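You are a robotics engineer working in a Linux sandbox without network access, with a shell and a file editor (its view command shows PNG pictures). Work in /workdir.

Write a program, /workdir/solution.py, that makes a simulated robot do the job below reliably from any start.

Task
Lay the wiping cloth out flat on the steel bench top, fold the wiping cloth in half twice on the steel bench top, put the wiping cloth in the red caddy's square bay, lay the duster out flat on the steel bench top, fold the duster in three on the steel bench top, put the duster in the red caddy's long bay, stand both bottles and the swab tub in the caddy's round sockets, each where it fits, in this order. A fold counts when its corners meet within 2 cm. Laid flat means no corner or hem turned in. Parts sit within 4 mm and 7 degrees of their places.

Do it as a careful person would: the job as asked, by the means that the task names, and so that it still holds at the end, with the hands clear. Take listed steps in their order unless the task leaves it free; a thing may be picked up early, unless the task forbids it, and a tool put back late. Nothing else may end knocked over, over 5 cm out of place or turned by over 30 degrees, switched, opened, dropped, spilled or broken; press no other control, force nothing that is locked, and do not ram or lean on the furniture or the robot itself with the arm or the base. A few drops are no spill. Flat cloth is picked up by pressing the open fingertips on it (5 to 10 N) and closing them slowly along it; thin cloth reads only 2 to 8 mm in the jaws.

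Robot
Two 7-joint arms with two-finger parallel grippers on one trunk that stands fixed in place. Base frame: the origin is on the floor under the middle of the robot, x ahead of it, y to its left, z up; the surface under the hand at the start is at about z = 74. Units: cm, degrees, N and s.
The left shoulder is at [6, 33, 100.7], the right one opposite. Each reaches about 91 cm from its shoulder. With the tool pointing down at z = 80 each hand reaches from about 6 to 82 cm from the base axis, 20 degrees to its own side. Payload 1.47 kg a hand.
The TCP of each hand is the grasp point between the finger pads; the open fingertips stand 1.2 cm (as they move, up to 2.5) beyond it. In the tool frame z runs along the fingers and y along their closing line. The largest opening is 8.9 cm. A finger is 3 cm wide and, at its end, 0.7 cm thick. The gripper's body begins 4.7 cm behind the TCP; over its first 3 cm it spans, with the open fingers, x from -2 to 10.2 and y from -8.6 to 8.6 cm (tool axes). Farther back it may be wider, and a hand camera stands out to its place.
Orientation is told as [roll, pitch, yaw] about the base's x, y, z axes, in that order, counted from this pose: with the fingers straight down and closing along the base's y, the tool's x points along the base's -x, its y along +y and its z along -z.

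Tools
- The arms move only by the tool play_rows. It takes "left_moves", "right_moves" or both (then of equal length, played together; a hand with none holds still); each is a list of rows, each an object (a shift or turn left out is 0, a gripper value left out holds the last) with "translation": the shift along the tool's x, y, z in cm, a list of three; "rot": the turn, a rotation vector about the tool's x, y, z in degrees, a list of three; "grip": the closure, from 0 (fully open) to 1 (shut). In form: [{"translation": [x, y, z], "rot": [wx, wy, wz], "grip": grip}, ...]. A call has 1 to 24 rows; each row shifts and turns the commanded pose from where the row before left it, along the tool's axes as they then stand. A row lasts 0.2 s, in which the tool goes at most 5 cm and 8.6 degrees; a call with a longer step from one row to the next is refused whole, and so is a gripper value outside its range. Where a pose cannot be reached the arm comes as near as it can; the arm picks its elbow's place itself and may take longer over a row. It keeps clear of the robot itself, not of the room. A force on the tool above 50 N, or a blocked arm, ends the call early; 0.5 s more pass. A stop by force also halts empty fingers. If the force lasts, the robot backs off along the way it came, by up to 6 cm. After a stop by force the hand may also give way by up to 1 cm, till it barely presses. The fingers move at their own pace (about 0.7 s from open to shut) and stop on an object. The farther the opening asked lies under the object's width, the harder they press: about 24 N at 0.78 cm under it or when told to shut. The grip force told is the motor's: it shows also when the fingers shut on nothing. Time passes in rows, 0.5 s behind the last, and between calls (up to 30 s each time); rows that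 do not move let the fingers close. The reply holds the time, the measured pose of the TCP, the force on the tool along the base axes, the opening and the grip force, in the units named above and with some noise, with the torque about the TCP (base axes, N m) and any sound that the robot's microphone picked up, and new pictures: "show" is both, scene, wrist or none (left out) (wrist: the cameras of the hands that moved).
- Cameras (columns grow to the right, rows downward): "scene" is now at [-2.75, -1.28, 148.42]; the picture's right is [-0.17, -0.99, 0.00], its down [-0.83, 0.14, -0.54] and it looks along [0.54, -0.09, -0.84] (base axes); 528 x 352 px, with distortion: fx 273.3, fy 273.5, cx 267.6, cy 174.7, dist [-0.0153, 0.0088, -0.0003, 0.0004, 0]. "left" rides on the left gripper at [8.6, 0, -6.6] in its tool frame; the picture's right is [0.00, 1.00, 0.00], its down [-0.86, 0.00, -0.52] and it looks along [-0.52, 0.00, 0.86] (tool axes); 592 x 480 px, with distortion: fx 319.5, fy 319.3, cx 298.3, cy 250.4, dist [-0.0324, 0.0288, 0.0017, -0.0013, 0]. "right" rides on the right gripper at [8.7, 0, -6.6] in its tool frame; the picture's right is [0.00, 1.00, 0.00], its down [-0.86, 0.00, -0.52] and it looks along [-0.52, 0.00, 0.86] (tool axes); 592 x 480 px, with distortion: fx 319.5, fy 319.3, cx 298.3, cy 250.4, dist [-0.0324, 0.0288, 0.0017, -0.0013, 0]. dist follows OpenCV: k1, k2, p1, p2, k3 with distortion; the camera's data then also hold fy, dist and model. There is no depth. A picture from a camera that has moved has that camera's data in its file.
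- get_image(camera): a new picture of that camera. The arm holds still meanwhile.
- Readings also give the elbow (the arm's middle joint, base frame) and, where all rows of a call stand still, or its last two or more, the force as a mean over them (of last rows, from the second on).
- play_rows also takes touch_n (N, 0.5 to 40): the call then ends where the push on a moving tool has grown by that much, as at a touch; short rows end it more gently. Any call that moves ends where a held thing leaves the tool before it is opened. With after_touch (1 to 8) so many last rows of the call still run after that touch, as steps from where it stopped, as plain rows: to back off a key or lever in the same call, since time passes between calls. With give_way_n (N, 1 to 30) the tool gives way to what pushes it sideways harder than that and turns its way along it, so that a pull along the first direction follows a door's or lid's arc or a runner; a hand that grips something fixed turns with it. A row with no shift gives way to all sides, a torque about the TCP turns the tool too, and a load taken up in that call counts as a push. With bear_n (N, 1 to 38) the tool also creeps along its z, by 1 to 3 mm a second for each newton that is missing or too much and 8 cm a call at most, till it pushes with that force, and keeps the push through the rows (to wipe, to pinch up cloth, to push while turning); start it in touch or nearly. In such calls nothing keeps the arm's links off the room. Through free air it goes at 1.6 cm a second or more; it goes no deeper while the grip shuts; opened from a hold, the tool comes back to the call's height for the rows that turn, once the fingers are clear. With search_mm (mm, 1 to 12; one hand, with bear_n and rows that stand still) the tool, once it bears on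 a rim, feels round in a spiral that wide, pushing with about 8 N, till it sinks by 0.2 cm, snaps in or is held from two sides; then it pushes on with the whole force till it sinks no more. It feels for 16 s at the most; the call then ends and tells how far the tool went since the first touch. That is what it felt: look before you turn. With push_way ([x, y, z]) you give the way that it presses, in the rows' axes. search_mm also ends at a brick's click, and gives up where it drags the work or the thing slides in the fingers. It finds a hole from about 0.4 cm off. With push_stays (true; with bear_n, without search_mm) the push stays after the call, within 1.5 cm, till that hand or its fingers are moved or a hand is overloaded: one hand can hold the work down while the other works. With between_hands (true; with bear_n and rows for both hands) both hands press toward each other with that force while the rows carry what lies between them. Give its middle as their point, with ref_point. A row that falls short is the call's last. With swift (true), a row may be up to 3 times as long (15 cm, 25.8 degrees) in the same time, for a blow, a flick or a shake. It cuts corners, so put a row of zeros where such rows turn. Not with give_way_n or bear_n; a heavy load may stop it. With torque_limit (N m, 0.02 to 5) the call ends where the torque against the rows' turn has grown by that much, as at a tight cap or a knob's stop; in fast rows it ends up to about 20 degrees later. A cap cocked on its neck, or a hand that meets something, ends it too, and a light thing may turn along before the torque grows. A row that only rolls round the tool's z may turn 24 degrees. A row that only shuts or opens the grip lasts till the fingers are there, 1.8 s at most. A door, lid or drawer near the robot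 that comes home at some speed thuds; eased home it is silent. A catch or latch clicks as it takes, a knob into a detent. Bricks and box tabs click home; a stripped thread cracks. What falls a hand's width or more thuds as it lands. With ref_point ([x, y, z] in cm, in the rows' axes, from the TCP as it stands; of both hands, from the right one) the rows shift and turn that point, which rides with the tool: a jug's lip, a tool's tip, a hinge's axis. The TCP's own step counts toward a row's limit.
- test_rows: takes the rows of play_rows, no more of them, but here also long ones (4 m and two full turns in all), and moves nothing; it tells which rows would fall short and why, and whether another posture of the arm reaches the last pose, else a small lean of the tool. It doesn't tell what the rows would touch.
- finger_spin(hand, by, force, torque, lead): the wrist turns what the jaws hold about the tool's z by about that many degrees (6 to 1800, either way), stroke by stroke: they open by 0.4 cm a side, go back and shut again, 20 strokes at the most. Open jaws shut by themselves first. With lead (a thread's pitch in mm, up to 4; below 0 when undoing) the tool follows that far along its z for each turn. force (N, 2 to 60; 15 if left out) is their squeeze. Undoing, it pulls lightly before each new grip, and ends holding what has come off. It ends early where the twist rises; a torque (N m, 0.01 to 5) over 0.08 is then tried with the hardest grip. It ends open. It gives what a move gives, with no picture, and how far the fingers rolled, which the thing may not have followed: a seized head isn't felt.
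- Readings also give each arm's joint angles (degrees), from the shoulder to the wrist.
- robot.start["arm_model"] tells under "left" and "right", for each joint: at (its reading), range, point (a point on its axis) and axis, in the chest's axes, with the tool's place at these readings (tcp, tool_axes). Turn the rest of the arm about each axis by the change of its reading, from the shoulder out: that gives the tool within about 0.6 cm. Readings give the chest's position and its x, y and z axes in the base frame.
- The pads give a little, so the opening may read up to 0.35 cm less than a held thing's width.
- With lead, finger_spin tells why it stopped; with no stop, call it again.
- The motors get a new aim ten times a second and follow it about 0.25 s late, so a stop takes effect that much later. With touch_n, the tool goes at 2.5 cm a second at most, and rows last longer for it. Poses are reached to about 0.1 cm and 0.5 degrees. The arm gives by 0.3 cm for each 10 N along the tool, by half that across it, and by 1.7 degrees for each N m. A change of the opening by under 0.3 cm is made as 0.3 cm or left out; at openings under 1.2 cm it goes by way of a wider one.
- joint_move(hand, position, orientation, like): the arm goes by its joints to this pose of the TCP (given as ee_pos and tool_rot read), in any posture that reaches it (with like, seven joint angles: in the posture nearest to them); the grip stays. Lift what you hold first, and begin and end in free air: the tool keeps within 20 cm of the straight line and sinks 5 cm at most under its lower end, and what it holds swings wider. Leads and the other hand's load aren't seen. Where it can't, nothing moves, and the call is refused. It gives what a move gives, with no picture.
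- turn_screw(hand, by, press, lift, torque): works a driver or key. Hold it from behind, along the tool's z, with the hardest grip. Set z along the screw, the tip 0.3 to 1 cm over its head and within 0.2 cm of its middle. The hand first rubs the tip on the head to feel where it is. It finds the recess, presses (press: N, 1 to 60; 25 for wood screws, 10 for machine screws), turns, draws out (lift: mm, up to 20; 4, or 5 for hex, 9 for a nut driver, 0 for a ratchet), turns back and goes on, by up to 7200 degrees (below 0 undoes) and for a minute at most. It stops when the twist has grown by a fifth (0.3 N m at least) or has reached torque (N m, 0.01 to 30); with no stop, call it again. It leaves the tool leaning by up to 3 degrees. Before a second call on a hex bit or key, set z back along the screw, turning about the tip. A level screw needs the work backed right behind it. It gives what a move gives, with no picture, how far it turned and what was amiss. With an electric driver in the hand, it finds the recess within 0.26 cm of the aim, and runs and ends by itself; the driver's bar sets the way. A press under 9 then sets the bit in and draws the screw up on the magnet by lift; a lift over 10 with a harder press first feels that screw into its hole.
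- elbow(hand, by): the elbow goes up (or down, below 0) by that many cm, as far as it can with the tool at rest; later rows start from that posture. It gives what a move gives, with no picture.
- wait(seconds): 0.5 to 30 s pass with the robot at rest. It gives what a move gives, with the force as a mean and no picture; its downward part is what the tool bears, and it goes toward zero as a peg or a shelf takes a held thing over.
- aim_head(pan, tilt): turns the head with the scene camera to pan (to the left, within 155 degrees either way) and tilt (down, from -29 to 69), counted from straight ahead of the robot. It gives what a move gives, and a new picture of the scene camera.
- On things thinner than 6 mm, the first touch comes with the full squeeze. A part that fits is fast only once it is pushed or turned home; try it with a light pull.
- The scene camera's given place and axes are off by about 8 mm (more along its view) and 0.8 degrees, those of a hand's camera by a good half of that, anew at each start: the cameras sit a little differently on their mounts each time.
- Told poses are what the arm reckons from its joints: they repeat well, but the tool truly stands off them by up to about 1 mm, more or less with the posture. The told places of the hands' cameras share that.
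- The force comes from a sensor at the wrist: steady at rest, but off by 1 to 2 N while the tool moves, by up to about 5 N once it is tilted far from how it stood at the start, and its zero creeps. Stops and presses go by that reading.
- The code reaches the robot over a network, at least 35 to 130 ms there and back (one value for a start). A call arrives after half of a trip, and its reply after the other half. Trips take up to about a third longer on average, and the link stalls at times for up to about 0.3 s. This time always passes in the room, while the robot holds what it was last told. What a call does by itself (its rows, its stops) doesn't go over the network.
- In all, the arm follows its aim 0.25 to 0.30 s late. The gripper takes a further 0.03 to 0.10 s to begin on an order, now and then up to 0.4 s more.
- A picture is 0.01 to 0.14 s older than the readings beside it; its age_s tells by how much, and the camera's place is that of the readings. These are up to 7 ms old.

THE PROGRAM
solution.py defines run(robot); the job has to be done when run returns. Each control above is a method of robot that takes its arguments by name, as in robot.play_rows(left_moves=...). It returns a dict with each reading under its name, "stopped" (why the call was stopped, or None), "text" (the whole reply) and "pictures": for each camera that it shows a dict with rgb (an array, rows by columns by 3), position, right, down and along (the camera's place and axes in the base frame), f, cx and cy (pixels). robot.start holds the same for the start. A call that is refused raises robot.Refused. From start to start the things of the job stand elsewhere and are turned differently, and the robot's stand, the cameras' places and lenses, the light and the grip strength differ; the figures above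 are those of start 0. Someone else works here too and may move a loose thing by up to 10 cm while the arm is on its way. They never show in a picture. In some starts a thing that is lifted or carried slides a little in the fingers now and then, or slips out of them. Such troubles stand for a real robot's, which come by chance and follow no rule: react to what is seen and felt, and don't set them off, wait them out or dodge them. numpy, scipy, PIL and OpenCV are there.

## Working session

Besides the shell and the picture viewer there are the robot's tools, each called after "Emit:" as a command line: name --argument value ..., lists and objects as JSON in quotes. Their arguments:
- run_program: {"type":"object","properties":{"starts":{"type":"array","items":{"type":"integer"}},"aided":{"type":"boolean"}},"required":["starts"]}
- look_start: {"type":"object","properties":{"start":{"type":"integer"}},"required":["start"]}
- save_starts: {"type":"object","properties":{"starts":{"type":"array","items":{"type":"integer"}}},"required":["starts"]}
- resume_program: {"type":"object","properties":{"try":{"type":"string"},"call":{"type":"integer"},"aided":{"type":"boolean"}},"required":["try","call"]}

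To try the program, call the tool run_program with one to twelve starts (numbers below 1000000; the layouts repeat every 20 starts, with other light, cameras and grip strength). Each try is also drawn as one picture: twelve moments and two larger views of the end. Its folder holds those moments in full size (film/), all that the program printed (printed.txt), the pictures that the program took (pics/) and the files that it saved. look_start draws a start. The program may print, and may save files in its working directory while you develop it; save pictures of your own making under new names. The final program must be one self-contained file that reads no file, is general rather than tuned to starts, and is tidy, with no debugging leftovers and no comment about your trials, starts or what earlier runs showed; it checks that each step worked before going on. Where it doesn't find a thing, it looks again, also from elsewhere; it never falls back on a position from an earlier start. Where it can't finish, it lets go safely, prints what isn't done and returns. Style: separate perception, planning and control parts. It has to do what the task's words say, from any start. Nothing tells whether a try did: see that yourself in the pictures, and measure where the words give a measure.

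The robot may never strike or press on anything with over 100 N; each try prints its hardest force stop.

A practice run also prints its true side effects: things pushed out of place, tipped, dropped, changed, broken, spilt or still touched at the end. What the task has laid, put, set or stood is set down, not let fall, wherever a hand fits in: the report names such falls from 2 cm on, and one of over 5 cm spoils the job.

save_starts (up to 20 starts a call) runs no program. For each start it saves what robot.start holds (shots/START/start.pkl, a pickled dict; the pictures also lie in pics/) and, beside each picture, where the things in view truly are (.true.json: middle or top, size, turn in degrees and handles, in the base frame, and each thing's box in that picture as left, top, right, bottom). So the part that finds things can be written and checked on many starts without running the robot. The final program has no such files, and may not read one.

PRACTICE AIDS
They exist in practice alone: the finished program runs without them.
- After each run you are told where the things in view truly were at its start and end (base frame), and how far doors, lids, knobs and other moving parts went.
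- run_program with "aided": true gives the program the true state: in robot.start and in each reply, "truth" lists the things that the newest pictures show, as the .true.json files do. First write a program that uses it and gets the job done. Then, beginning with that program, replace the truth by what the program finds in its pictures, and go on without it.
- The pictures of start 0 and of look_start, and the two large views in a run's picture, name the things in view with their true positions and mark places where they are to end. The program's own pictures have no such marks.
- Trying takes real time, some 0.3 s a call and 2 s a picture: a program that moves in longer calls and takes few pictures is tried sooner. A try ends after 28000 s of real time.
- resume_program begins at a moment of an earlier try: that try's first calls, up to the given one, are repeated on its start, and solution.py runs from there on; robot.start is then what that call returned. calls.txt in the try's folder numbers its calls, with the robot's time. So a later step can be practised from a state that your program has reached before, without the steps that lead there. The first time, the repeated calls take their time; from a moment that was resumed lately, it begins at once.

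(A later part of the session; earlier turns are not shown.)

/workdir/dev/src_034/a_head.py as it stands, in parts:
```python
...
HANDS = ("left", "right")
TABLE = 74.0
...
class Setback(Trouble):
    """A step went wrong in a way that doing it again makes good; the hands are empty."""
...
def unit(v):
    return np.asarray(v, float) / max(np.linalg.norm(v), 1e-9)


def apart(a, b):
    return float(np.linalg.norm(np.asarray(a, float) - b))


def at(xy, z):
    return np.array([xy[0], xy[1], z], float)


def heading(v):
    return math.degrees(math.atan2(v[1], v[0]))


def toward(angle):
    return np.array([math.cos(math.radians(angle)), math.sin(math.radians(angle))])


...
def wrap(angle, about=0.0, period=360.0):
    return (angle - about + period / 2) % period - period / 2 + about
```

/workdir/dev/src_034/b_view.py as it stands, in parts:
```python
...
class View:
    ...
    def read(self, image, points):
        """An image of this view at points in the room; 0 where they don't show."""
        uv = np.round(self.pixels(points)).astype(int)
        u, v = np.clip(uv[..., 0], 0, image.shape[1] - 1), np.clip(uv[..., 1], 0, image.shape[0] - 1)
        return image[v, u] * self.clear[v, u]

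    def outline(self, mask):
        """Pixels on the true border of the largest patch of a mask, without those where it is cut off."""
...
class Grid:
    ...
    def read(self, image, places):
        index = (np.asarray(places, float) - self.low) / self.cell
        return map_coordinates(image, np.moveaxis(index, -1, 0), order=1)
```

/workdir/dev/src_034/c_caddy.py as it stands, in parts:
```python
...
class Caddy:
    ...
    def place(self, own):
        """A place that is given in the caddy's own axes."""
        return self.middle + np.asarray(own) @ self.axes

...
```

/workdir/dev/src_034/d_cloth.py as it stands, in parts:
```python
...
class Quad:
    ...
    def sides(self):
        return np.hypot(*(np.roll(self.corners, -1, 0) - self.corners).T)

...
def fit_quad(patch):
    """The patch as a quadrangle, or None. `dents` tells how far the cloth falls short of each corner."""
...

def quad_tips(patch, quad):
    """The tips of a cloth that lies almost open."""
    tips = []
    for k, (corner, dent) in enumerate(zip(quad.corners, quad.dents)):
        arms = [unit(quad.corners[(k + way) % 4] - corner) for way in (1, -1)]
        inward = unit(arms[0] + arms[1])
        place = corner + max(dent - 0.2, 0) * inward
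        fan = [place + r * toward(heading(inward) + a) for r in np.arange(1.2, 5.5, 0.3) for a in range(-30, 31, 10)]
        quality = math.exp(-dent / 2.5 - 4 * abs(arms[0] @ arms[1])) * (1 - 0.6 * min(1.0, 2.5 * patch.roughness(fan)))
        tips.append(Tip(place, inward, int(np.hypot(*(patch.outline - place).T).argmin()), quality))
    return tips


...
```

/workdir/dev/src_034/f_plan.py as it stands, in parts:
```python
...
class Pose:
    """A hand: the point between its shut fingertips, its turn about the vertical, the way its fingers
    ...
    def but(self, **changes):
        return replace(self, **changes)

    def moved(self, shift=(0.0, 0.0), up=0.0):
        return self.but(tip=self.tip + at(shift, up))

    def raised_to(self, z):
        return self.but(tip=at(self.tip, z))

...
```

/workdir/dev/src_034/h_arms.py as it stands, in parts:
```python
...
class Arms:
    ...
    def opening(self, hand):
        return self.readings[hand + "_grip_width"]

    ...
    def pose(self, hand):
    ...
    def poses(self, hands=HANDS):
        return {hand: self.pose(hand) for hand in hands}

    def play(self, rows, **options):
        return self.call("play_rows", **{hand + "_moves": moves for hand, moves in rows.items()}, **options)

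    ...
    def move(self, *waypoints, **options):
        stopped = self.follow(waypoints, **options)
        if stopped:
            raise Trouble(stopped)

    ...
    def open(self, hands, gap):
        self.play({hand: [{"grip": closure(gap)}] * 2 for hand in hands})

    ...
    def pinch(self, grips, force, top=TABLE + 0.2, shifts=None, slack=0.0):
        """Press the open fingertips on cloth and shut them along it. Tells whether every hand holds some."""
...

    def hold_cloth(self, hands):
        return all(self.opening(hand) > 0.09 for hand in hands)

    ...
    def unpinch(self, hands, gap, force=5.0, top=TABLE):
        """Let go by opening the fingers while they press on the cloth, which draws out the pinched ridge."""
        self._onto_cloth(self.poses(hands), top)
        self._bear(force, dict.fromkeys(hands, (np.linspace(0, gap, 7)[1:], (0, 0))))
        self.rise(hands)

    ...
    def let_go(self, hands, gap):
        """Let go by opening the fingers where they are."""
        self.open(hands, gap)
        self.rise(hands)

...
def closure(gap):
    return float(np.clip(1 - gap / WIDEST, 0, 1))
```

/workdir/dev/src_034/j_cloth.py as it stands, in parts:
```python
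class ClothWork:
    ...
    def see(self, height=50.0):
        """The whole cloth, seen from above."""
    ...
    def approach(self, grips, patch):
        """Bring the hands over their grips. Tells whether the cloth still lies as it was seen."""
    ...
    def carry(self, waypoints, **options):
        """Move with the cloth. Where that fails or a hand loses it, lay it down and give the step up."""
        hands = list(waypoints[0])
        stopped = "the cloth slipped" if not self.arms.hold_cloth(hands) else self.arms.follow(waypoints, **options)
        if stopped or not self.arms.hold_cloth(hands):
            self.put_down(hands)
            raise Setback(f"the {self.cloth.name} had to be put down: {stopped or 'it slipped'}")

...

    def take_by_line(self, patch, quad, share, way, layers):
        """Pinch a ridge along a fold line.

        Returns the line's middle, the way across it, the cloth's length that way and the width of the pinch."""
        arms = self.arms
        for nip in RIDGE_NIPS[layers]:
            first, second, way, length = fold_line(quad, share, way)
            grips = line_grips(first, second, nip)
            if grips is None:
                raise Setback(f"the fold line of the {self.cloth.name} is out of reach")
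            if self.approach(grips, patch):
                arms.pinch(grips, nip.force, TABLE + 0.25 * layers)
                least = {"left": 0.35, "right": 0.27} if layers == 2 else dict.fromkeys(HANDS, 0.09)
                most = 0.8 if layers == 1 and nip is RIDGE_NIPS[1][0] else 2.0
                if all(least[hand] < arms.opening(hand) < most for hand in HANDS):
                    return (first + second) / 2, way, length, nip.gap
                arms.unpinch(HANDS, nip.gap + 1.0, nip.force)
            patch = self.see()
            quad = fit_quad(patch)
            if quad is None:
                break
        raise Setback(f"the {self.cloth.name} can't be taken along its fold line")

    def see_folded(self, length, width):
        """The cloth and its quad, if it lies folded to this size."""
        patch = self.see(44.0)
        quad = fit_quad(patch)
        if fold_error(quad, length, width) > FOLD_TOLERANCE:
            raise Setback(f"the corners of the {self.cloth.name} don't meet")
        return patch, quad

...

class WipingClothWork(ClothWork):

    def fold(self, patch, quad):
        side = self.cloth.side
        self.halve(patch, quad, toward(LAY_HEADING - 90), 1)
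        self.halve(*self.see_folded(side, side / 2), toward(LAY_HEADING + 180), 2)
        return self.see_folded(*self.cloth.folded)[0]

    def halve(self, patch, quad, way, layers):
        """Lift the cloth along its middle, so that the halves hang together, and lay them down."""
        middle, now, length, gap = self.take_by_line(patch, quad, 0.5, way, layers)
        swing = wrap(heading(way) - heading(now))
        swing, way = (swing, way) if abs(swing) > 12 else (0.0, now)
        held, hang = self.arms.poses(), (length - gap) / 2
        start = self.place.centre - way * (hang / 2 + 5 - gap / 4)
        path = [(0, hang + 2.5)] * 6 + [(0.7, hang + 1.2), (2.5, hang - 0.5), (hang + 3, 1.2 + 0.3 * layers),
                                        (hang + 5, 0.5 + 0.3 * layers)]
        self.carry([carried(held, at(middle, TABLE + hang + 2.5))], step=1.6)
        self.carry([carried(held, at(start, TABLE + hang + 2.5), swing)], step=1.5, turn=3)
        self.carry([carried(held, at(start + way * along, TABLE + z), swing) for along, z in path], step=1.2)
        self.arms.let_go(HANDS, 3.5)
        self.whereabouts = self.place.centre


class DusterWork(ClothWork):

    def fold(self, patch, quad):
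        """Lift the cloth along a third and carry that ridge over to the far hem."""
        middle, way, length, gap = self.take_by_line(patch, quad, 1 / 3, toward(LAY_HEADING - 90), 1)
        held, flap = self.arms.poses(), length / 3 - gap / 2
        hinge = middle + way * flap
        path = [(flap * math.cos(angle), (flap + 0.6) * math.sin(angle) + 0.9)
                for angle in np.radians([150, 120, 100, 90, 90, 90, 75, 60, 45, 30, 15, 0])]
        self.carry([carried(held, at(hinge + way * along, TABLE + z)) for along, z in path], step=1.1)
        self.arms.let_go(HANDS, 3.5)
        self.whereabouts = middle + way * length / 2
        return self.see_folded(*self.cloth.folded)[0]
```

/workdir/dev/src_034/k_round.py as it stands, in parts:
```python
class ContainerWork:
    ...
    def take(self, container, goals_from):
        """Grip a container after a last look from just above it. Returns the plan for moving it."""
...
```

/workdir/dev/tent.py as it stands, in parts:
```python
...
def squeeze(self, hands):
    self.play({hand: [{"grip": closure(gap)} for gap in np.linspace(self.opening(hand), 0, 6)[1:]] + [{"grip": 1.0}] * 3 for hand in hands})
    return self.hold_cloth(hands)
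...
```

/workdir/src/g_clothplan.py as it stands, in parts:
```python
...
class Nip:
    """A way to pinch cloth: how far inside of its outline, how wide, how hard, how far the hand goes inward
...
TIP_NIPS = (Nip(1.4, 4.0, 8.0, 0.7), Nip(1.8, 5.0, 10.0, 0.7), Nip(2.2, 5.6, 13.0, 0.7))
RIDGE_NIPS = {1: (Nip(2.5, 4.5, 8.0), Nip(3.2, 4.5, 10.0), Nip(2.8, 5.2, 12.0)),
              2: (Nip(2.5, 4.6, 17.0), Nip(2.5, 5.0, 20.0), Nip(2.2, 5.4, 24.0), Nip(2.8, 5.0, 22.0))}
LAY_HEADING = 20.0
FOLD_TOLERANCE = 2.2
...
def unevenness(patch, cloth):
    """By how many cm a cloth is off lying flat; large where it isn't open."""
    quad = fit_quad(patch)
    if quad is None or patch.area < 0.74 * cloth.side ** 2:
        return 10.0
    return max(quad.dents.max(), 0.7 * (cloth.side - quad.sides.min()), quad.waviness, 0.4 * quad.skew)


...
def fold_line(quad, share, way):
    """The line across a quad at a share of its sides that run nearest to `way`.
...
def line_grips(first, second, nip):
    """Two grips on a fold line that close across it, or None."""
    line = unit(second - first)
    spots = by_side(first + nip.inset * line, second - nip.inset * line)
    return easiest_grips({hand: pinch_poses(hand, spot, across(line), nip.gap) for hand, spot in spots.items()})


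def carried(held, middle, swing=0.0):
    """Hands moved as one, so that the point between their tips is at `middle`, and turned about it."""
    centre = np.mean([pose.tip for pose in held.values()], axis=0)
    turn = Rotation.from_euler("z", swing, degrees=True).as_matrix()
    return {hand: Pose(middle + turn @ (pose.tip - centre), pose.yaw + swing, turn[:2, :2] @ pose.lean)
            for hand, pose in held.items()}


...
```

View /workdir/pics/m.png

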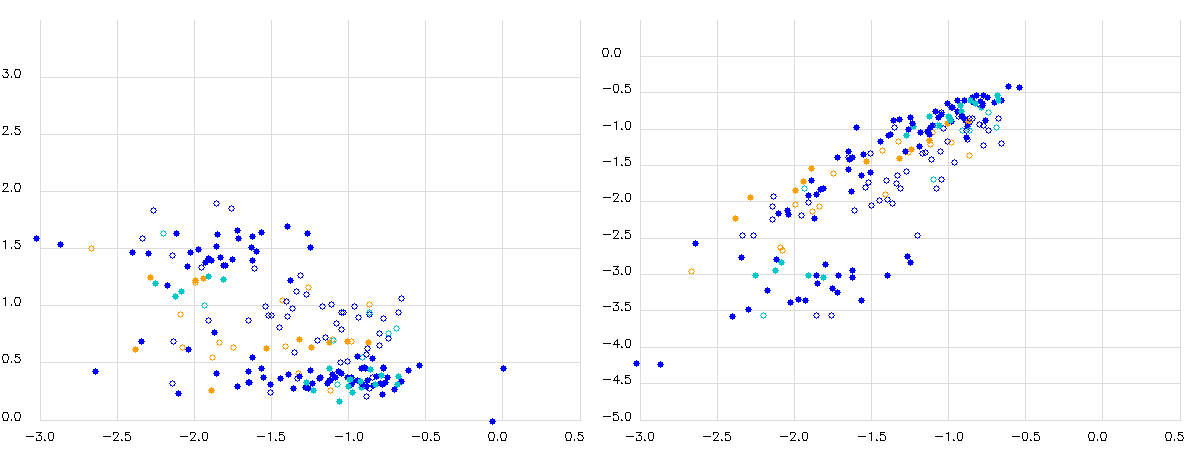

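```bash
cd /workdir; python3 dev/brief.py 030 | grep -A6 -E "IN BAY|yellow" | cut -c1-900 | head -60; ls runs | grep -E "^031"; cat runs/031_start*/log.txt | cut -c1-220 | head -40
```

```text
   JUDGE 0.94 pairs [3. 4.8 1. 2. 4.5 3.7] {IN BAY [-1.5 -1.5]} y489:.36 slide_to y499:.42 FLIP <.29,.2> y522:.86 FLIP <.2,.29> y544:.87(s24 d1.6) iron y557:.87(s24 d1.6) iron y568:.86(s24 d0.5) {Traceback (most recent call last):} END t=1192 r=2892
== 41 y26:.20 slide_to y36:.21 b39:.35 SPR <.25,.25> b59:.97(s29 d2.0) iron b71:.96(s28 d1.8) iron b83:.95(s28 d1.7) {Traceback (most recent call last):} END t=168 r=359
== 42 y27:.22 slide_to y37:.27 b40:.36 slide_to b50:.46 SPR <.29,.68> b71:.95(s28 d1.6) iron b84:.96(s29 d2.1) iron b92:.96(s29 d0.6) 
   FLAT blue 0.97, [0.2, 0.2, 2. , 0.7], [0.1, 0.1, 0.1, 0.1] t=163 <.25,.25> b111:.52 
   JUDGE 0.62 pairs [0.7 0.4 29.5 29.3 29.8 29.1] <.47,.36> b130:.26 
   JUDGE 0.79 pairs [0.7 0.2 1.5 1. 1.4 1.1] lay_in_bay <.32> b149:.25 
   JUDGE 1.20 pairs [1.3 1.4 1.1 0.9 2.1 0.9] {IN BAY [-0.6 -1.5]} y151:.27 slide_to y161:.31 SPR <.25,.14> y180:.76 FLIP <.22,.22> y202:.75 FLIP <.29,.25> y225:.82 FLIP <.22,.22> y247:.82(s22 d0.3) iron {! stopped in row 3 (left hand): the held thing left the tool; the commanded pose is now the measured one} y255:.87(s21 d1.2) iron y263:.88(s21 d1.1) {Traceback (most recent call last):} END t=535 r=1275
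== 43 {searched deg Sighting(foot=array([70.6, -11.7]), way=None) {'name': 'degreaser bottle', 'centre': [70.7, -11.7} transfer deg felt1.09 y44:.20 slide_to y54:.21 b57:.34 SPR <.24,.2> b77:.97(s29 d1.6) iron b89:.98(s29 d1.0) iron b101:.97(s29 d1.0) iron b111:.97(s28 d0.9) 
   FLAT blue 0.98, [0.6, 0.3, 0.4, 1.9], [0.2, 0.1, 0.1, 0.1] t=211 <.24,.24> b128:.52 
   JUDGE 0.62 pairs [0.6 1.4 28.6 29.7 29.9 28.3] <.27,.37> {! stopped in row 3 (left hand): the held thing left the tool; the commanded pose is now the measured one} b144:.49 <.44,.37> b163:.28 
   JUDGE 3.02 pairs [3.4 1.6 4.1 0.8 3.7 1.4] {RAISE Setback the corners of the wiping cloth don't meet} b165:.28 SPR <.27,.24> b187:.70 SPR <.24,.2> b207:.97(s28 d0.8) iron b219:.97(s29 d0.6) 
   FLAT blue 0.99, [0.5, 0.2, 1.2, 1.5], [0.1, 0.1, 0.6, 1.4] t=434 <.24,.24> b237:.50 
   JUDGE 0.57 pairs [28.8 25.6 9.8 0.5 29.1 25.5] <.24,.37> {! stopped in row 3 (left hand): the held thing left the tool; the commanded pose is now the measured one} b253:.47 <.41,.44> b272:.28 
--
   JUDGE 1.01 pairs [2.5 1.8 5. 3.4 5.4 2.9] {IN BAY [-0.7 -0.7]} y146:.21 slide_to y156:.28 SPR <.28,.28> y177:.45 FLIP <.23,.16> y201:.89(s24 d1.7) iron {! stopped in row 3 (right hand): the held thing left the tool; the commanded pose is now the measured one} y214:.95(s26 d0.6) iron y225:.94(s26 d0.6) 
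   FLAT yellow 0.97, [0.3, 0.5, 0.2, 0.3], [0.2, 1.5, 0.6, 0.7] t=452 <.23,.23> y241:.36 
   JUDGE 2.02 len 25.8 26.0 across [11. 7.7] along [0.6 0.9] lay_in_bay <.92> y260:.31 
   JUDGE 3.49 len 22.8 22.6 across [9.8 7.1] along [0.3 0.2] {RAISE Setback the corners of the duster don't meet} y262:.31 fetch felt1.34 <.21> put_down y280:.39 SPR <.21,.28> y300:.94(s26 d1.6) iron y313:.95(s26 d1.2) iron {! stopped in row 3 (right hand): the held thing left the tool; the commanded pose is now the measured one} y321:.95(s26 d1.1) iron y334:.95(s25 d1.0) iron y345:.96(s26 d0.9) 
   FLAT yellow 0.98, [0.2, 1.6, 0. , 0.3], [0.1, 0.1, 0.3, 0.7] t=722 <.23,.81> y360:.92(s24 d1.3) <.23,.81> y376:.92(s24 d1.4) <.28,.85> {! stopped in row 3 (left hand): the held thing left the tool; the commanded pose is now the measured one} y391:.89(s24 d0.8) {RAISE Setback the duster can't be taken along its fold line} y393:.89(s24 d0.8) iron y404:.89(s24 d0.8) iron y417:.92(s24 d1.1) {Traceback (most recent call last):} END t=871 r=1911
== 45 transfer deg felt1.21 y40:.20 slide_to y50:.25 b53:.34 SPR <.2,.31> b75:.42 SPR <.36,.2> b96:.45 SPR <.31,.39> b118:.48 SPR <.17,.31> b140:.48 shake_loose <.25> put_down b157:.51 SPR <.25,.2> b176:.91(s27 d2.1) iron {! stopped in row 3 (right hand): the held thing left the tool; the commanded pose is now the measured one} b189:.97(s29 d2.0) iron b197:.96(s28 d1.7) {Traceback (most recent call last):} END t=406 r=1067
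== 46 transfer swa felt1.25 y42:.20 slide_to y52:.27 b55:.34 SPR <.24,.24> b75:.96(s29 d2.0) iron b87:.98(s29 d0.8) 
   FLAT blue 0.98, [0.2, 0.2, 2.5, 0.3], [0.3, 0.1, 0.1, 0.1] t=157 <.24,.24> b104:.52 
   JUDGE 0.88 pairs [1.1 2.2 29.6 29.1 30. 28.6] <.92,.36> b123:.28 
   JUDGE 2.52 pairs [2.6 2. 0.7 1.6 2.5 2.5] {RAISE Setback the corners of the wiping cloth don't meet} b125:.28 SPR <.32,.32> b143:.30 SPR <.24,.28> b165:.33 SPR <.2,.28> b186:.59 SPR <.32,1.04> b208:.90(s28 d4.5) iron b220:.91(s28 d4.0) iron b233:.92(s28 d3.7) iron b246:.93(s28 d3.6) {Traceback (most recent call last):} END t=500 r=1243
== 47 y26:.22 slide_to y36:.28 b39:.36 SPR <.25,.25> b59:.96(s29 d2.1) iron b71:.98(s29 d1.6) iron b83:.97(s29 d1.5) {Traceback (most recent call last):} END t=162 r=320
031_start40
031_start41
031_start42
031_start43
031_start44
031_start45
031_start46
031_start47
031_start48
031_start49
031_start50
031_start51
[26] t=36 r=36 SEE yellow area 0.23 open 0.24 top 81.1  
[26] t=36 r=36 > slide_to
[36] t=54 r=68 SEE yellow area 0.37 open 0.39 top 78.1  
[39] t=57 r=71 SEE blue area 0.33 open 0.34 top 79.9  
[42] t=63 r=77 > spread back
[45] t=68 r=88 pinched (7.0,) [0.24, 0.2]
[48] t=78 r=115 taut 23.8 0.24 0.2
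[58] t=109 r=173 SEE blue area 0.96 open 0.97 top 75.1 sides [28.7 29.1 30.  29.1] dents [0.1 0.2 0.8 2.3] wav 0.3 skew 1.7 short [0.2 0.4 0.8 4.1]
[58] t=109 r=173 > smooth 5.2 0.7
[70] t=133 r=198 SEE blue area 0.97 open 0.98 top 74.9 sides [29.  29.3 30.  29.2] dents [0.  0.3 0.5 2. ] wav 0.1 skew 1.4 short [0.2 0.4 0.5 3.8]
[70] t=133 r=198 PASS blue back ok held [3, 2] [1.4 0.6] before [9.9 9.9 9.9 9.9] after [0.2 0.4 0.8 4.1] [0.2 0.4 0.5 3.8] [58, 70]
[74] t=145 r=206 > spread flip
[77] t=150 r=216 pinched (7.0,) [0.2, 0.24]
[80] t=156 r=233 taut 25.7 0.2 0.24
[90] t=180 r=275 SEE blue area 0.98 open 0.99 top 75.7 sides [29.9 29.4 29.3 29.3] dents [1.8 0.1 0.5 0.5] wav 0.2 skew 0.6 short [0.8 1.4 0.4 3.1]
[90] t=180 r=275 > smooth 0.3 3.4
[102] t=205 r=299 SEE blue area 0.98 open 0.99 top 75.7 sides [29.7 29.2 29.4 29.4] dents [0.1 0.6 0.  0.5] wav 0.2 skew 0.8 short [0.  1.5 0.4 0.9]
[102] t=205 r=299 > smooth 0.3 0.1
[114] t=231 r=325 SEE blue area 0.98 open 0.99 top 75.8 sides [29.7 29.2 29.5 29.2] dents [0.1 0.7 0.  0. ] wav 0.1 skew 0.6 short [0.1 0.6 0.2 1.1]
[114] t=231 r=325 PASS blue flip ok held [0, 1] [1.6 1.5] before [0.2 0.4 0.5 3.8] after [0.8 1.4 0.4 3.1] [0.  1.5 0.4 0.9] [0.1 0.6 0.2 1.1] [90, 102, 114]
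[118] t=240 r=335 > spread inward
[121] t=246 r=347 pinched (7.0,) [0.2, 0.2]
[124] t=254 r=367    ! stopped in row 10 (left hand): the held thing left the tool; the commanded pose is now the measured one
[124] t=254 r=367 taut 29.6 0.04 0.2
[124] t=254 r=367 > put_down
[129] t=267 r=406 RAISE Setback the wiping cloth had to be put down: the cloth slipped
[135] t=275 r=414 SEE blue area 0.36 open 0.36 top 77.5  
[135] t=275 r=414 PASS blue inward lost held [0, 1] [1.3 0.8] before [0.1 0.6 0.2 1.1] after [9.9 9.9 9.9 9.9] [135]
[139] t=284 r=420 > spread deep
[143] t=295 r=458 pinched (7.0,) [0.33, 0.24]
[146] t=305 r=490 taut 19.9 0.33 0.24
[156] t=336 r=564 SEE blue area 0.34 open 0.34 top 77.1  
[156] t=336 r=564 PASS blue deep ok held [3, 2] [3.2 5. ] before [9.9 9.9 9.9 9.9] after [9.9 9.9 9.9 9.9] [156]
[160] t=345 r=569 > spread back
[164] t=352 r=586 pinched (7.0,) [0.29, 0.2]
[167] t=361 r=611 taut 21.6 0.29 0.2
[177] t=392 r=678 SEE blue area 0.60 open 0.61 top 76.2  
[177] t=392 r=678 PASS blue back ok held [1, 2] [1.6 2.7] before [9.9 9.9 9.9 9.9] after [9.9 9.9 9.9 9.9] [177]
[181] t=402 r=684 > spread inward
[185] t=409 r=700 pinched (7.0,) [0.35, 0.29]
```

```bash
cd /workdir; python3 - <<'E'
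import re
def sub(f,a,b):
    s=open(f).read(); assert s.count(a)==1,(f,a,s.count(a)); open(f,'w').write(s.replace(a,b))
G='src/g_clothplan.py'; J='src/j_cloth.py'; H='src/h_arms.py'; D='src/d_cloth.py'
s=open(G).read()
a=s.index('RIDGE_NIPS = {'); b=s.index('LAY_HEADING = 20.0')
s=s[:a]+'''RIDGE_NIPS = (Nip(2.5, 4.5, 8.0), Nip(3.2, 4.5, 10.0), Nip(2.8, 5.2, 12.0))
TENT_NIPS = (Nip(2.2, 4.5, 12.0), Nip(2.0, 4.6, 16.0), Nip(2.4, 4.8, 20.0))
TENT_HEIGHT, TENT_SLOPE = 7.5, 21.0
'''+s[b:]
open(G,'w').write(s)
sub(G,'''    return max(quad.dents.max(), 0.7 * (cloth.side - quad.sides.min()), quad.waviness, 0.4 * quad.skew)
''','''    lacking = cloth.side - hem_lengths(patch, quad).min()
    return max(quad.dents.max(), 0.7 * (cloth.side - quad.sides.min()), quad.waviness, 0.4 * quad.skew,
               min(2 * (lacking - 1.15), 0.7 * lacking))
''')
sub(D,'''def quad_tips(patch, quad):''','''def hem_lengths(patch, quad):
    """The distances from tip to tip. A corner that is tucked under shortens one of them, however sharp it looks."""
    tips = np.array([patch.outline[np.argmax(patch.outline @ (corner - quad.middle))] for corner in quad.corners])
    return np.hypot(*(np.roll(tips, -1, 0) - tips).T)


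def quad_tips(patch, quad):''')
sub(G,'''def carried(held, middle, swing=0.0):''','''def astride_ridge(grips, right, slope, depth):
    """The left hand astride of a ridge that slopes down from where the right hand holds it."""
    line, angle = unit(grips["left"].xy - grips["right"].xy), math.radians(slope)
    reach = apart(grips["left"].xy, grips["right"].xy) - 0.4
    along, down = reach * math.cos(angle) - depth * math.sin(angle), reach * math.sin(angle) + depth * math.cos(angle)
    return Pose(right.moved(along * line, up=1.2 - down).tip, grips["left"].yaw, grips["left"].lean - slope * line)


def carried(held, middle, swing=0.0):''')
sub(H,'''    def hold_cloth(self, hands):''','''    def squeeze(self, hand):
        """Shut a hand on cloth that stands up between its fingers. Returns the opening."""
        self.play({hand: [{"grip": closure(gap)} for gap in np.linspace(self.opening(hand), 0, 6)[1:]] + [{}] * 3})
        return self.opening(hand)

    def hold_cloth(self, hands):''')
s=open(J).read()
a=s.index('    def take_by_line('); b=s.index('    def see_folded(')
s=s[:a]+'''    def take_by_line(self, patch, quad, share, way, nips, take):
        """Take hold of a ridge along a fold line with both hands.

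        Returns the line's middle, the way across it, the cloth's length that way and the width of the pinch."""
        for nip in nips:
            first, second, way, length = fold_line(quad, share, way)
            grips = line_grips(first, second, nip)
            if grips is None:
                raise Setback(f"the fold line of the {self.cloth.name} is out of reach")
            if self.approach(grips, patch) and take(grips, nip):
                return (first + second) / 2, way, length, nip.gap
            patch = self.see()
            quad = fit_quad(patch)
            if quad is None:
                break
        raise Setback(f"the {self.cloth.name} can't be taken along its fold line")

    def pinch_ridge(self, grips, nip):
        """Pinch a single layer with both hands, or else smooth it out again. Tells whether they hold it."""
        arms, thickest = self.arms, 0.8 if nip is RIDGE_NIPS[0] else 2.0
        if arms.pinch(grips, nip.force, TABLE + 0.25) and max(map(arms.opening, HANDS)) < thickest:
            return True
        arms.unpinch(HANDS, nip.gap + 1.0, nip.force)
        return False

'''+s[b:]
a=s.index('class WipingClothWork'); 
s=s[:a]+'''class WipingClothWork(ClothWork):

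    def fold(self, patch, quad):
        side, first, second = self.cloth.side, toward(LAY_HEADING - 90), toward(LAY_HEADING + 180)
        self.halve(first, 0.0, *self.take_by_line(patch, quad, 0.5, first, RIDGE_NIPS, self.pinch_ridge))
        patch, quad = self.see_folded(side, side / 2)
        self.halve(second, 0.3, *self.take_by_line(patch, quad, 0.5, second, TENT_NIPS, self.squeeze_ridge))
        return self.see_folded(*self.cloth.folded)[0]

    def squeeze_ridge(self, grips, nip):
        """Take both layers of the halved cloth. Tells whether the hands hold them.

        The right hand pinches them where the fold joins them and lifts them into a tent, whose ridge the left hand takes."""
        arms = self.arms
        arms.pinch({"right": grips["right"]}, nip.force, TABLE + 0.5)
        if not 0.27 < arms.opening("right") < 0.8:
            arms.unpinch(["right"], nip.gap + 1.0, nip.force)
            return False
        right = arms.pose("right").raised_to(TABLE + TENT_HEIGHT)
        left = astride_ridge(grips, right, TENT_SLOPE, 2.0)
        arms.move({"left": left.moved(2.5 * unit(left.xy - right.xy), up=6.5).but(gap=5.5)})
        self.carry([{"right": right}], step=0.8)
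        for depth in (2.0, 3.0):
            arms.move({"left": astride_ridge(grips, right, TENT_SLOPE, depth).but(gap=5.5)}, step=2.0)
            if arms.squeeze("left") > 0.32:
                break
        self.carry([{"left": astride_ridge(grips, right, 0.0, depth), "right": right}], step=1.0)
        return True

    def halve(self, way, thicker, middle, now, length, gap):
        """Lift the cloth by its middle line, so that the halves hang together, and lay them down toward `way`."""
        swing = wrap(heading(way) - heading(now))
        swing, way = (swing, way) if abs(swing) > 12 else (0.0, now)
        held, hang = self.arms.poses(), (length - gap) / 2
        level = {hand: pose.raised_to(TABLE) for hand, pose in held.items()}
        start = self.place.centre - way * (hang / 2 + 5 - gap / 4)
        path = [(held, 0, hang + 2.8)] * 6 + [(held, 0.7, hang + 1.4), (held, 2.5, hang - 0.3),
                                              (level, hang + 3, 1.5 + thicker), (level, hang + 5, 0.8 + thicker)]
        self.carry([carried(held, at(middle, TABLE + hang + 2.8))], step=1.6)
        self.carry([carried(held, at(start, TABLE + hang + 2.8), swing)], step=1.5, turn=3)
        self.carry([carried(hands, at(start + way * along, TABLE + z), swing) for hands, along, z in path], step=1.2)
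        self.arms.let_go(HANDS, 3.5)
        self.whereabouts = self.place.centre


class DusterWork(ClothWork):

    def fold(self, patch, quad):
        """Lift the cloth along a third and carry that ridge over to the far hem."""
        middle, way, length, gap = self.take_by_line(patch, quad, 1 / 3, toward(LAY_HEADING - 90), RIDGE_NIPS,
                                                     self.pinch_ridge)
        held, flap = self.arms.poses(), length / 3 - gap / 2
        hinge = middle + way * flap
        path = [(flap * math.cos(angle) + 0.4 * (angle < 1), (flap + 0.6) * math.sin(angle) + 0.9)
                for angle in np.radians([150, 120, 100, 90, 90, 90, 75, 60, 45, 30, 15, 0])]
        self.carry([carried(held, at(hinge + way * along, TABLE + z)) for along, z in path], step=1.1)
        self.arms.let_go(HANDS, 3.5)
        self.whereabouts = middle + way * length / 2
        return self.see_folded(*self.cloth.folded)[0]
'''
open(J,'w').write(s)
E
sed -n 1,200p dev/mock.py; cat dev/n3.py; cat /tmp/t1.py; cat src/k_round.py
```

```text
"""Kinematic mock: catches Python errors in control paths."""
exec(open('/workdir/dev/off.py').read())
class Robot:
    class Refused(Exception): pass
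    def __init__(s):
        s.p={'left':np.array([45,10.5,101.]),'right':np.array([28.6,-50,108.])}; s.R={h:Rotation.from_euler('z',180,degrees=True).as_matrix()@np.diag([-1.,1,-1]) for h in HANDS}; s.w={h:8.9 for h in HANDS}; s.t=0; s.min=0.4; s.floor=74.2; s.start=s.rep(); s.n=0
    def rep(s,stopped=None):
        d=dict(time=s.t,stopped=stopped,text='',pictures={c:PIC for c in ('left','right','scene')})
        for h in HANDS:
            d[h+'_ee_pos']=s.p[h].tolist(); d[h+'_tool_rot']=Rotation.from_matrix(s.R[h]@np.diag([-1.,1,-1])).as_euler('xyz',degrees=True).tolist()
            d[h+'_grip_width']=s.w[h]; d[h+'_wrist_force']=[0,0,0]; d[h+'_finger_force']=0; d[h+'_joint angles']=[0]*7; d[h+'_elbow']=(SHOULDERS[h]+[0,0,30]).tolist()
        return d
    def play_rows(s,left_moves=None,right_moves=None,**o):
        json.dumps([left_moves,right_moves,o])
        if left_moves and right_moves: assert len(left_moves)==len(right_moves)
        for h,m in (('left',left_moves),('right',right_moves)):
            if m: assert 1<=len(m)<=24,len(m)
            for r in m or []:
                tr,ro=np.array(r.get('translation',[0,0,0.])),np.array(r.get('rot',[0,0,0.])); assert np.linalg.norm(tr)<=5 and np.linalg.norm(ro)<=8.6,(tr,ro)
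                s.p[h]=s.p[h]+s.R[h]@tr; s.R[h]=s.R[h]@Rotation.from_rotvec(ro,degrees=True).as_matrix()
                if 'grip' in r: s.w[h]=max(8.9*(1-r['grip']),s.min)
        s.t+=.5+.2*len(left_moves or right_moves); return s.rep()
    def joint_move(s,hand,position,orientation,like):
        json.dumps([position,orientation,like]); s.p[hand]=np.array(position); s.R[hand]=Rotation.from_euler('xyz',orientation,degrees=True).as_matrix()@np.diag([-1.,1,-1]); s.t+=2; return s.rep()
    def get_image(s,camera): return s.rep()
PIC=pickle.load(open('/workdir/runs/029_start26/dbg/c0056.pk','rb'))['pic']
def fake(middle,l,w,turn):
    p=FLAT; c=middle+np.array([[1,1],[-1,1],[-1,-1],[1,-1]])*[l/2,w/2]@np.array([toward(turn),toward(turn+90)])
    ins=np.zeros(p.inside.shape,np.uint8); cv2.fillConvexPoly(ins,np.round((c-p.grid.low)/p.grid.cell)[:,::-1].astype(np.int32),1)
    return replace(p,outline=resampled(c),area=l*w,middle=np.array(middle,float),inside=cv2.distanceTransform(ins,cv2.DIST_L2,3)*p.grid.cell)
FLAT,_=load('/workdir/runs/029_start32/dbg/0204.pkl'); d=pickle.load(open('/workdir/runs/029_start32/dbg/0204.pkl','rb'))
lies_as_seen=lambda *a:True
caddy_has_moved=lambda *a:False
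shows_cloth=lambda *a:False
def setup():
    r=Robot(); a=Arms(r); pl=Workplace(a); pl.bench=b=Bench(**d['bench']); pl.caddy=Caddy(np.array([(b.near+b.far)/2-15.5,(b.left+b.right)/2-34.5]),0.,np.array([15.8,16.2])); pl.centre=work_centre(b,pl.caddy); pl.look_at_caddy=lambda:None
    return r,a,pl
if __name__=='__main__':
    r,a,pl=setup(); c=pl.centre; print(c,pl.caddy.middle)
    L=lambda s,n:load(f'/workdir/runs/029_start{s}/dbg/{n:04d}.pkl')[0]
    def script(w,seq):
        it=iter(seq); w.see=lambda *k:next(it); w.see_from_right=lambda p:p; return w
    w=script(WipingClothWork(a,pl,WIPING_CLOTH),[fake(pl.caddy.place((-6,12)),20,14,0),fake(c,29.7,29.7,20),fake(c,29.7,14.9,20),fake(c,14.9,14.9,20),fake(pl.caddy.place((-3,6.5)),14.9,14.9,0),fake(pl.caddy.place(SQUARE_BAY.middle),14.9,14.9,0)]); w.put_away(); print('blue',r.t)
    w=script(DusterWork(a,pl,DUSTER),[L(32,98),L(32,124),L(21,146),L(21,146),L(32,145),L(26,269),L(26,269),L(26,269)]+[L(32,124)]*5+[fake(c,26.9,26.9,20),fake(c,26.9,9,20),fake(pl.caddy.place(LONG_BAY.middle),26.9,9,0)]); w.put_away(); print('duster',r.t)
    script(w,[L(32,98),fake(c+[0,45],12,12,0)]).move_aside()
    w.put_down(HANDS); a.empty_hands()
    cw=ContainerWork(a,pl); pl.containers={k:pl.caddy.middle+[28,16*i-10] for i,k in enumerate(CONTAINERS)}; pl.containers[CONTAINERS[2]]=c+[15,-10]
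    find_standing=lambda v,k,b,near=None:Sighting(np.array(near[:2]) if near is not None else pl.caddy.middle+[28,0])
    cw.holds=lambda k:True; find_socket=lambda v,k,near,w:near
    cw.clear_the_way(); print(pl.containers.values())
    for k in CONTAINERS: cw.seat(k)
    print('seated',r.t)
    import collections; st=collections.Counter()
    for k in CONTAINERS:
      for dx,dy in ((26,0),(35,-8),(26,20),(44,5),(10,28)):
        for ang in range(0,360,30):
            ly=Sighting(pl.caddy.middle+[dx,dy]-5*toward(ang),toward(ang))
            try:
                g,e=plan_righting(k,ly,pl.free_spots(),np.vstack([cw.obstacles(k),pl.caddy.surface()])); kind='slant' if abs(apart(g.lean,0)-SLANT)<.01 else 'turn'
                if kind=='turn':
                    way=toward(ang+e.yaw-g.yaw); g2,_=plan_righting(k,Sighting(e.tcp[:2]-way*.85*k.grip_height,way),pl.free_spots(),np.vstack([cw.obstacles(k),pl.caddy.surface()])); kind+='+slant' if abs(apart(g2.lean,0)-SLANT)<.01 else '+turn'
            except Trouble: kind='none'
            st[(dx,dy,kind)]+=1
    print(sorted(st.items())); cw.stand_up(k,ly); print(cw.set_down(k,holding(k,at(c,70),180,0)))
REAL_LIMIT[0] = 2900
def main(robot):
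    whole_job(robot)
for pre,lean in (("full",0),("part",30)):
    MODE.update(pre=pre,lean=lean)
    r,a,pl=setup(); _A[0]=a; c=pl.centre
    w=script(WipingClothWork(a,pl,WIPING_CLOTH),[fake(c,29.7,29.7,20),fake(c,29.7,14.9,20)]+[fake(c,14.9,14.9,20)]*9)
    practise(w,w.fold(*w.lay_flat()),WAYS if lean else WAYS[::-1])
print(open('log.txt').read()[-3500:])


class ContainerWork:
    """Moves the bottles and the tub with the right hand."""

    def __init__(self, arms, place):
        self.arms, self.place = arms, place

    def obstacles(self, but):
        return np.vstack([np.zeros((0, 3))] + [other.surface(at(xy, TABLE + 0.2))
                                               for other, xy in self.place.containers.items() if other != but])

    def find(self, container):
        """Where a container stands. It is looked for if that isn't known, and stood up if it lies."""
        for _ in range(6):
            if container in self.place.containers:
                return self.place.containers[container]
            sighting = self.place.search(container)
            if sighting.way is None:
                self.place.containers[container] = sighting.foot
            else:
                self.stand_up(container, sighting)
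        raise Trouble(f"the {container.name} can't be stood up")

    def clear_the_way(self):
        """Stand aside the containers that are in the way of the cloths, the nearest first."""
        place = self.place
        for _ in range(10):
            container = min(CONTAINERS, key=lambda container: apart(self.find(container), place.centre))
            if apart(self.find(container), place.centre) > CLOTH_ZONE:
                return
            others = [xy for other, xy in place.containers.items() if other != container]
            with contextlib.suppress(Setback):
                self.transfer(container, lambda start: parking_spots(start, others, place.bench, place.caddy, place.centre))
        raise Trouble(f"the {container.name} can't be moved out of the way")

    def seat(self, container):
        """Stand a container in its socket."""
        place = self.place
        for _ in range(7):
            if place.caddy.gap(self.find(container))[0] < 0 and self.is_seated(container):
                return
            socket = place.socket(container)
            with contextlib.suppress(Setback):
                self.transfer(container, lambda start: [(socket, place.caddy.turn + np.array([90, 270]))])
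        raise Trouble(f"the {container.name} doesn't stand in its socket")

    def is_seated(self, container):
        arms, place = self.arms, self.place
        for attempt in range(3):
            socket = at(place.caddy.place(container.socket), CADDY_FLOOR)
            yaw = arms.pose("right").yaw if attempt == 0 else 135 + 30 * attempt
            arms.travel({"right": Pose(at(socket, TRAVEL_HEIGHT + 1 + 2 * attempt), yaw, gap=WIDEST)})
            seen = find_standing(arms.look("right"), container, place.bench, socket)
            if seen is not None and apart(seen.foot, socket[:2]) < 0.75:
                return True
            if attempt == 0:
                place.look_at_caddy()
        place.containers.pop(container, None)
        return False

    def transfer(self, container, goals_from):
        arms = self.arms
        plan = self.take(container, goals_from)
        stopped = arms.follow([{"right": plan.path[0]}], step=1.2) or arms.follow([{"right": pose} for pose in plan.path])
        arrived = not stopped and not self.place.caddy_has_moved() and self.set_down(container, plan.end)
        held = self.holds(container)
        if held and not arrived:
            self.put_back(container, plan)
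        self.release(container)
        if not (held and arrived):
            raise Setback(f"the {container.name} " + ("had to be put back" if held else "slipped"))
        self.place.containers[container] = plan.goal[:2]

    def take(self, container, goals_from):
        """Grip a container after a last look from just above it. Returns the plan for moving it."""
        arms, place = self.arms, self.place
        for _ in range(6):
            start = self.find(container)
            plan = plan_transfer(container, start, goals_from(start), self.obstacles(container), place.caddy)
            clear = container.height - container.grip_height + 5.0
            arms.travel({"left": place.rest("left"), "right": plan.grip.moved(up=clear)})
            seen = find_standing(arms.look("right"), container, place.bench, at(start, TABLE))
            if seen is None:
                del place.containers[container]
                continue
            place.containers[container] = seen.foot
            if apart(seen.foot, start) > 1.0:
                continue
            plan.grip = plan.grip.moved(seen.foot - start)
            arms.move({"right": plan.grip.moved(up=clear - 1.5)})
            if not arms.follow([{"right": plan.grip}], step=0.5, touch_n=6.0) and self.grip(container):
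                return plan
            self.release(container)
        raise Trouble(f"the {container.name} can't be gripped")

    def grip(self, container):
        self.arms.open(["right"], 2 * container.radius - 1.2)
        return self.holds(container)

    def holds(self, container):
        return abs(self.arms.opening("right") - 2 * container.radius) < 0.6

    def set_down(self, container, end):
        """Lower a held container until it stands. Where it meets a socket's rim, try a little to each side."""
        arms, end = self.arms, end.but(gap=None)
        for shift in [(0, 0)] + [0.35 * toward(angle) for angle in range(0, 360, 60)]:
            here = arms.pose("right")
            if not self.holds(container) or arms.follow([{"right": here.moved(up=0.6)}] * any(shift)
                                                        + [{"right": end.moved(shift).raised_to(here.tip[2] + 0.6 * any(shift))}]):
                return False
            if arms.feel_down("right", end.tip[2] - 1.2) < end.tip[2] + 2.45:
                return True
        return False

    def put_back(self, container, plan):
        here = self.arms.pose("right")
        reached = int(np.argmin([apart(pose.xy, here.xy) for pose in plan.path]))
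        way_back = [here.raised_to(max(here.tip[2], plan.path[reached].tip[2]))] + plan.path[reached::-1]
        self.arms.follow([{"right": pose} for pose in way_back], step=2.0)
        self.set_down(container, plan.grip)

    def release(self, container):
        self.arms.open(["right"], 2 * container.radius + 1.8)
        self.arms.rise(["right"], max(TRAVEL_HEIGHT - self.arms.pose("right").tip[2], 1.0))
        self.place.containers.pop(container, None)

    def stand_up(self, container, lying):
        """Take a lying container to a free spot and turn it upright, or at least the right way round for that."""
        arms, place = self.arms, self.place
        obstacles = np.vstack([self.obstacles(container), place.caddy.surface()])
        grip, end = plan_righting(container, lying, place.free_spots(), obstacles)
        arms.travel({"left": place.rest("left"), "right": grip.moved(up=7)})
        if arms.feel_down("right", grip.tip[2] - 1.5, 4.0) < grip.tip[2] + 0.8:
            arms.rise(["right"], 0.25)
            if self.grip(container):
                above = [pose.raised_to(TABLE + 19) for pose in (arms.pose("right"), end)]
                arms.follow([{"right": pose} for pose in above + [end.moved(up=3.5)]], step=2.5, turn=5.0)
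                if self.holds(container):
                    arms.feel_down("right", end.tip[2] - 2.0)
        self.release(container)
```

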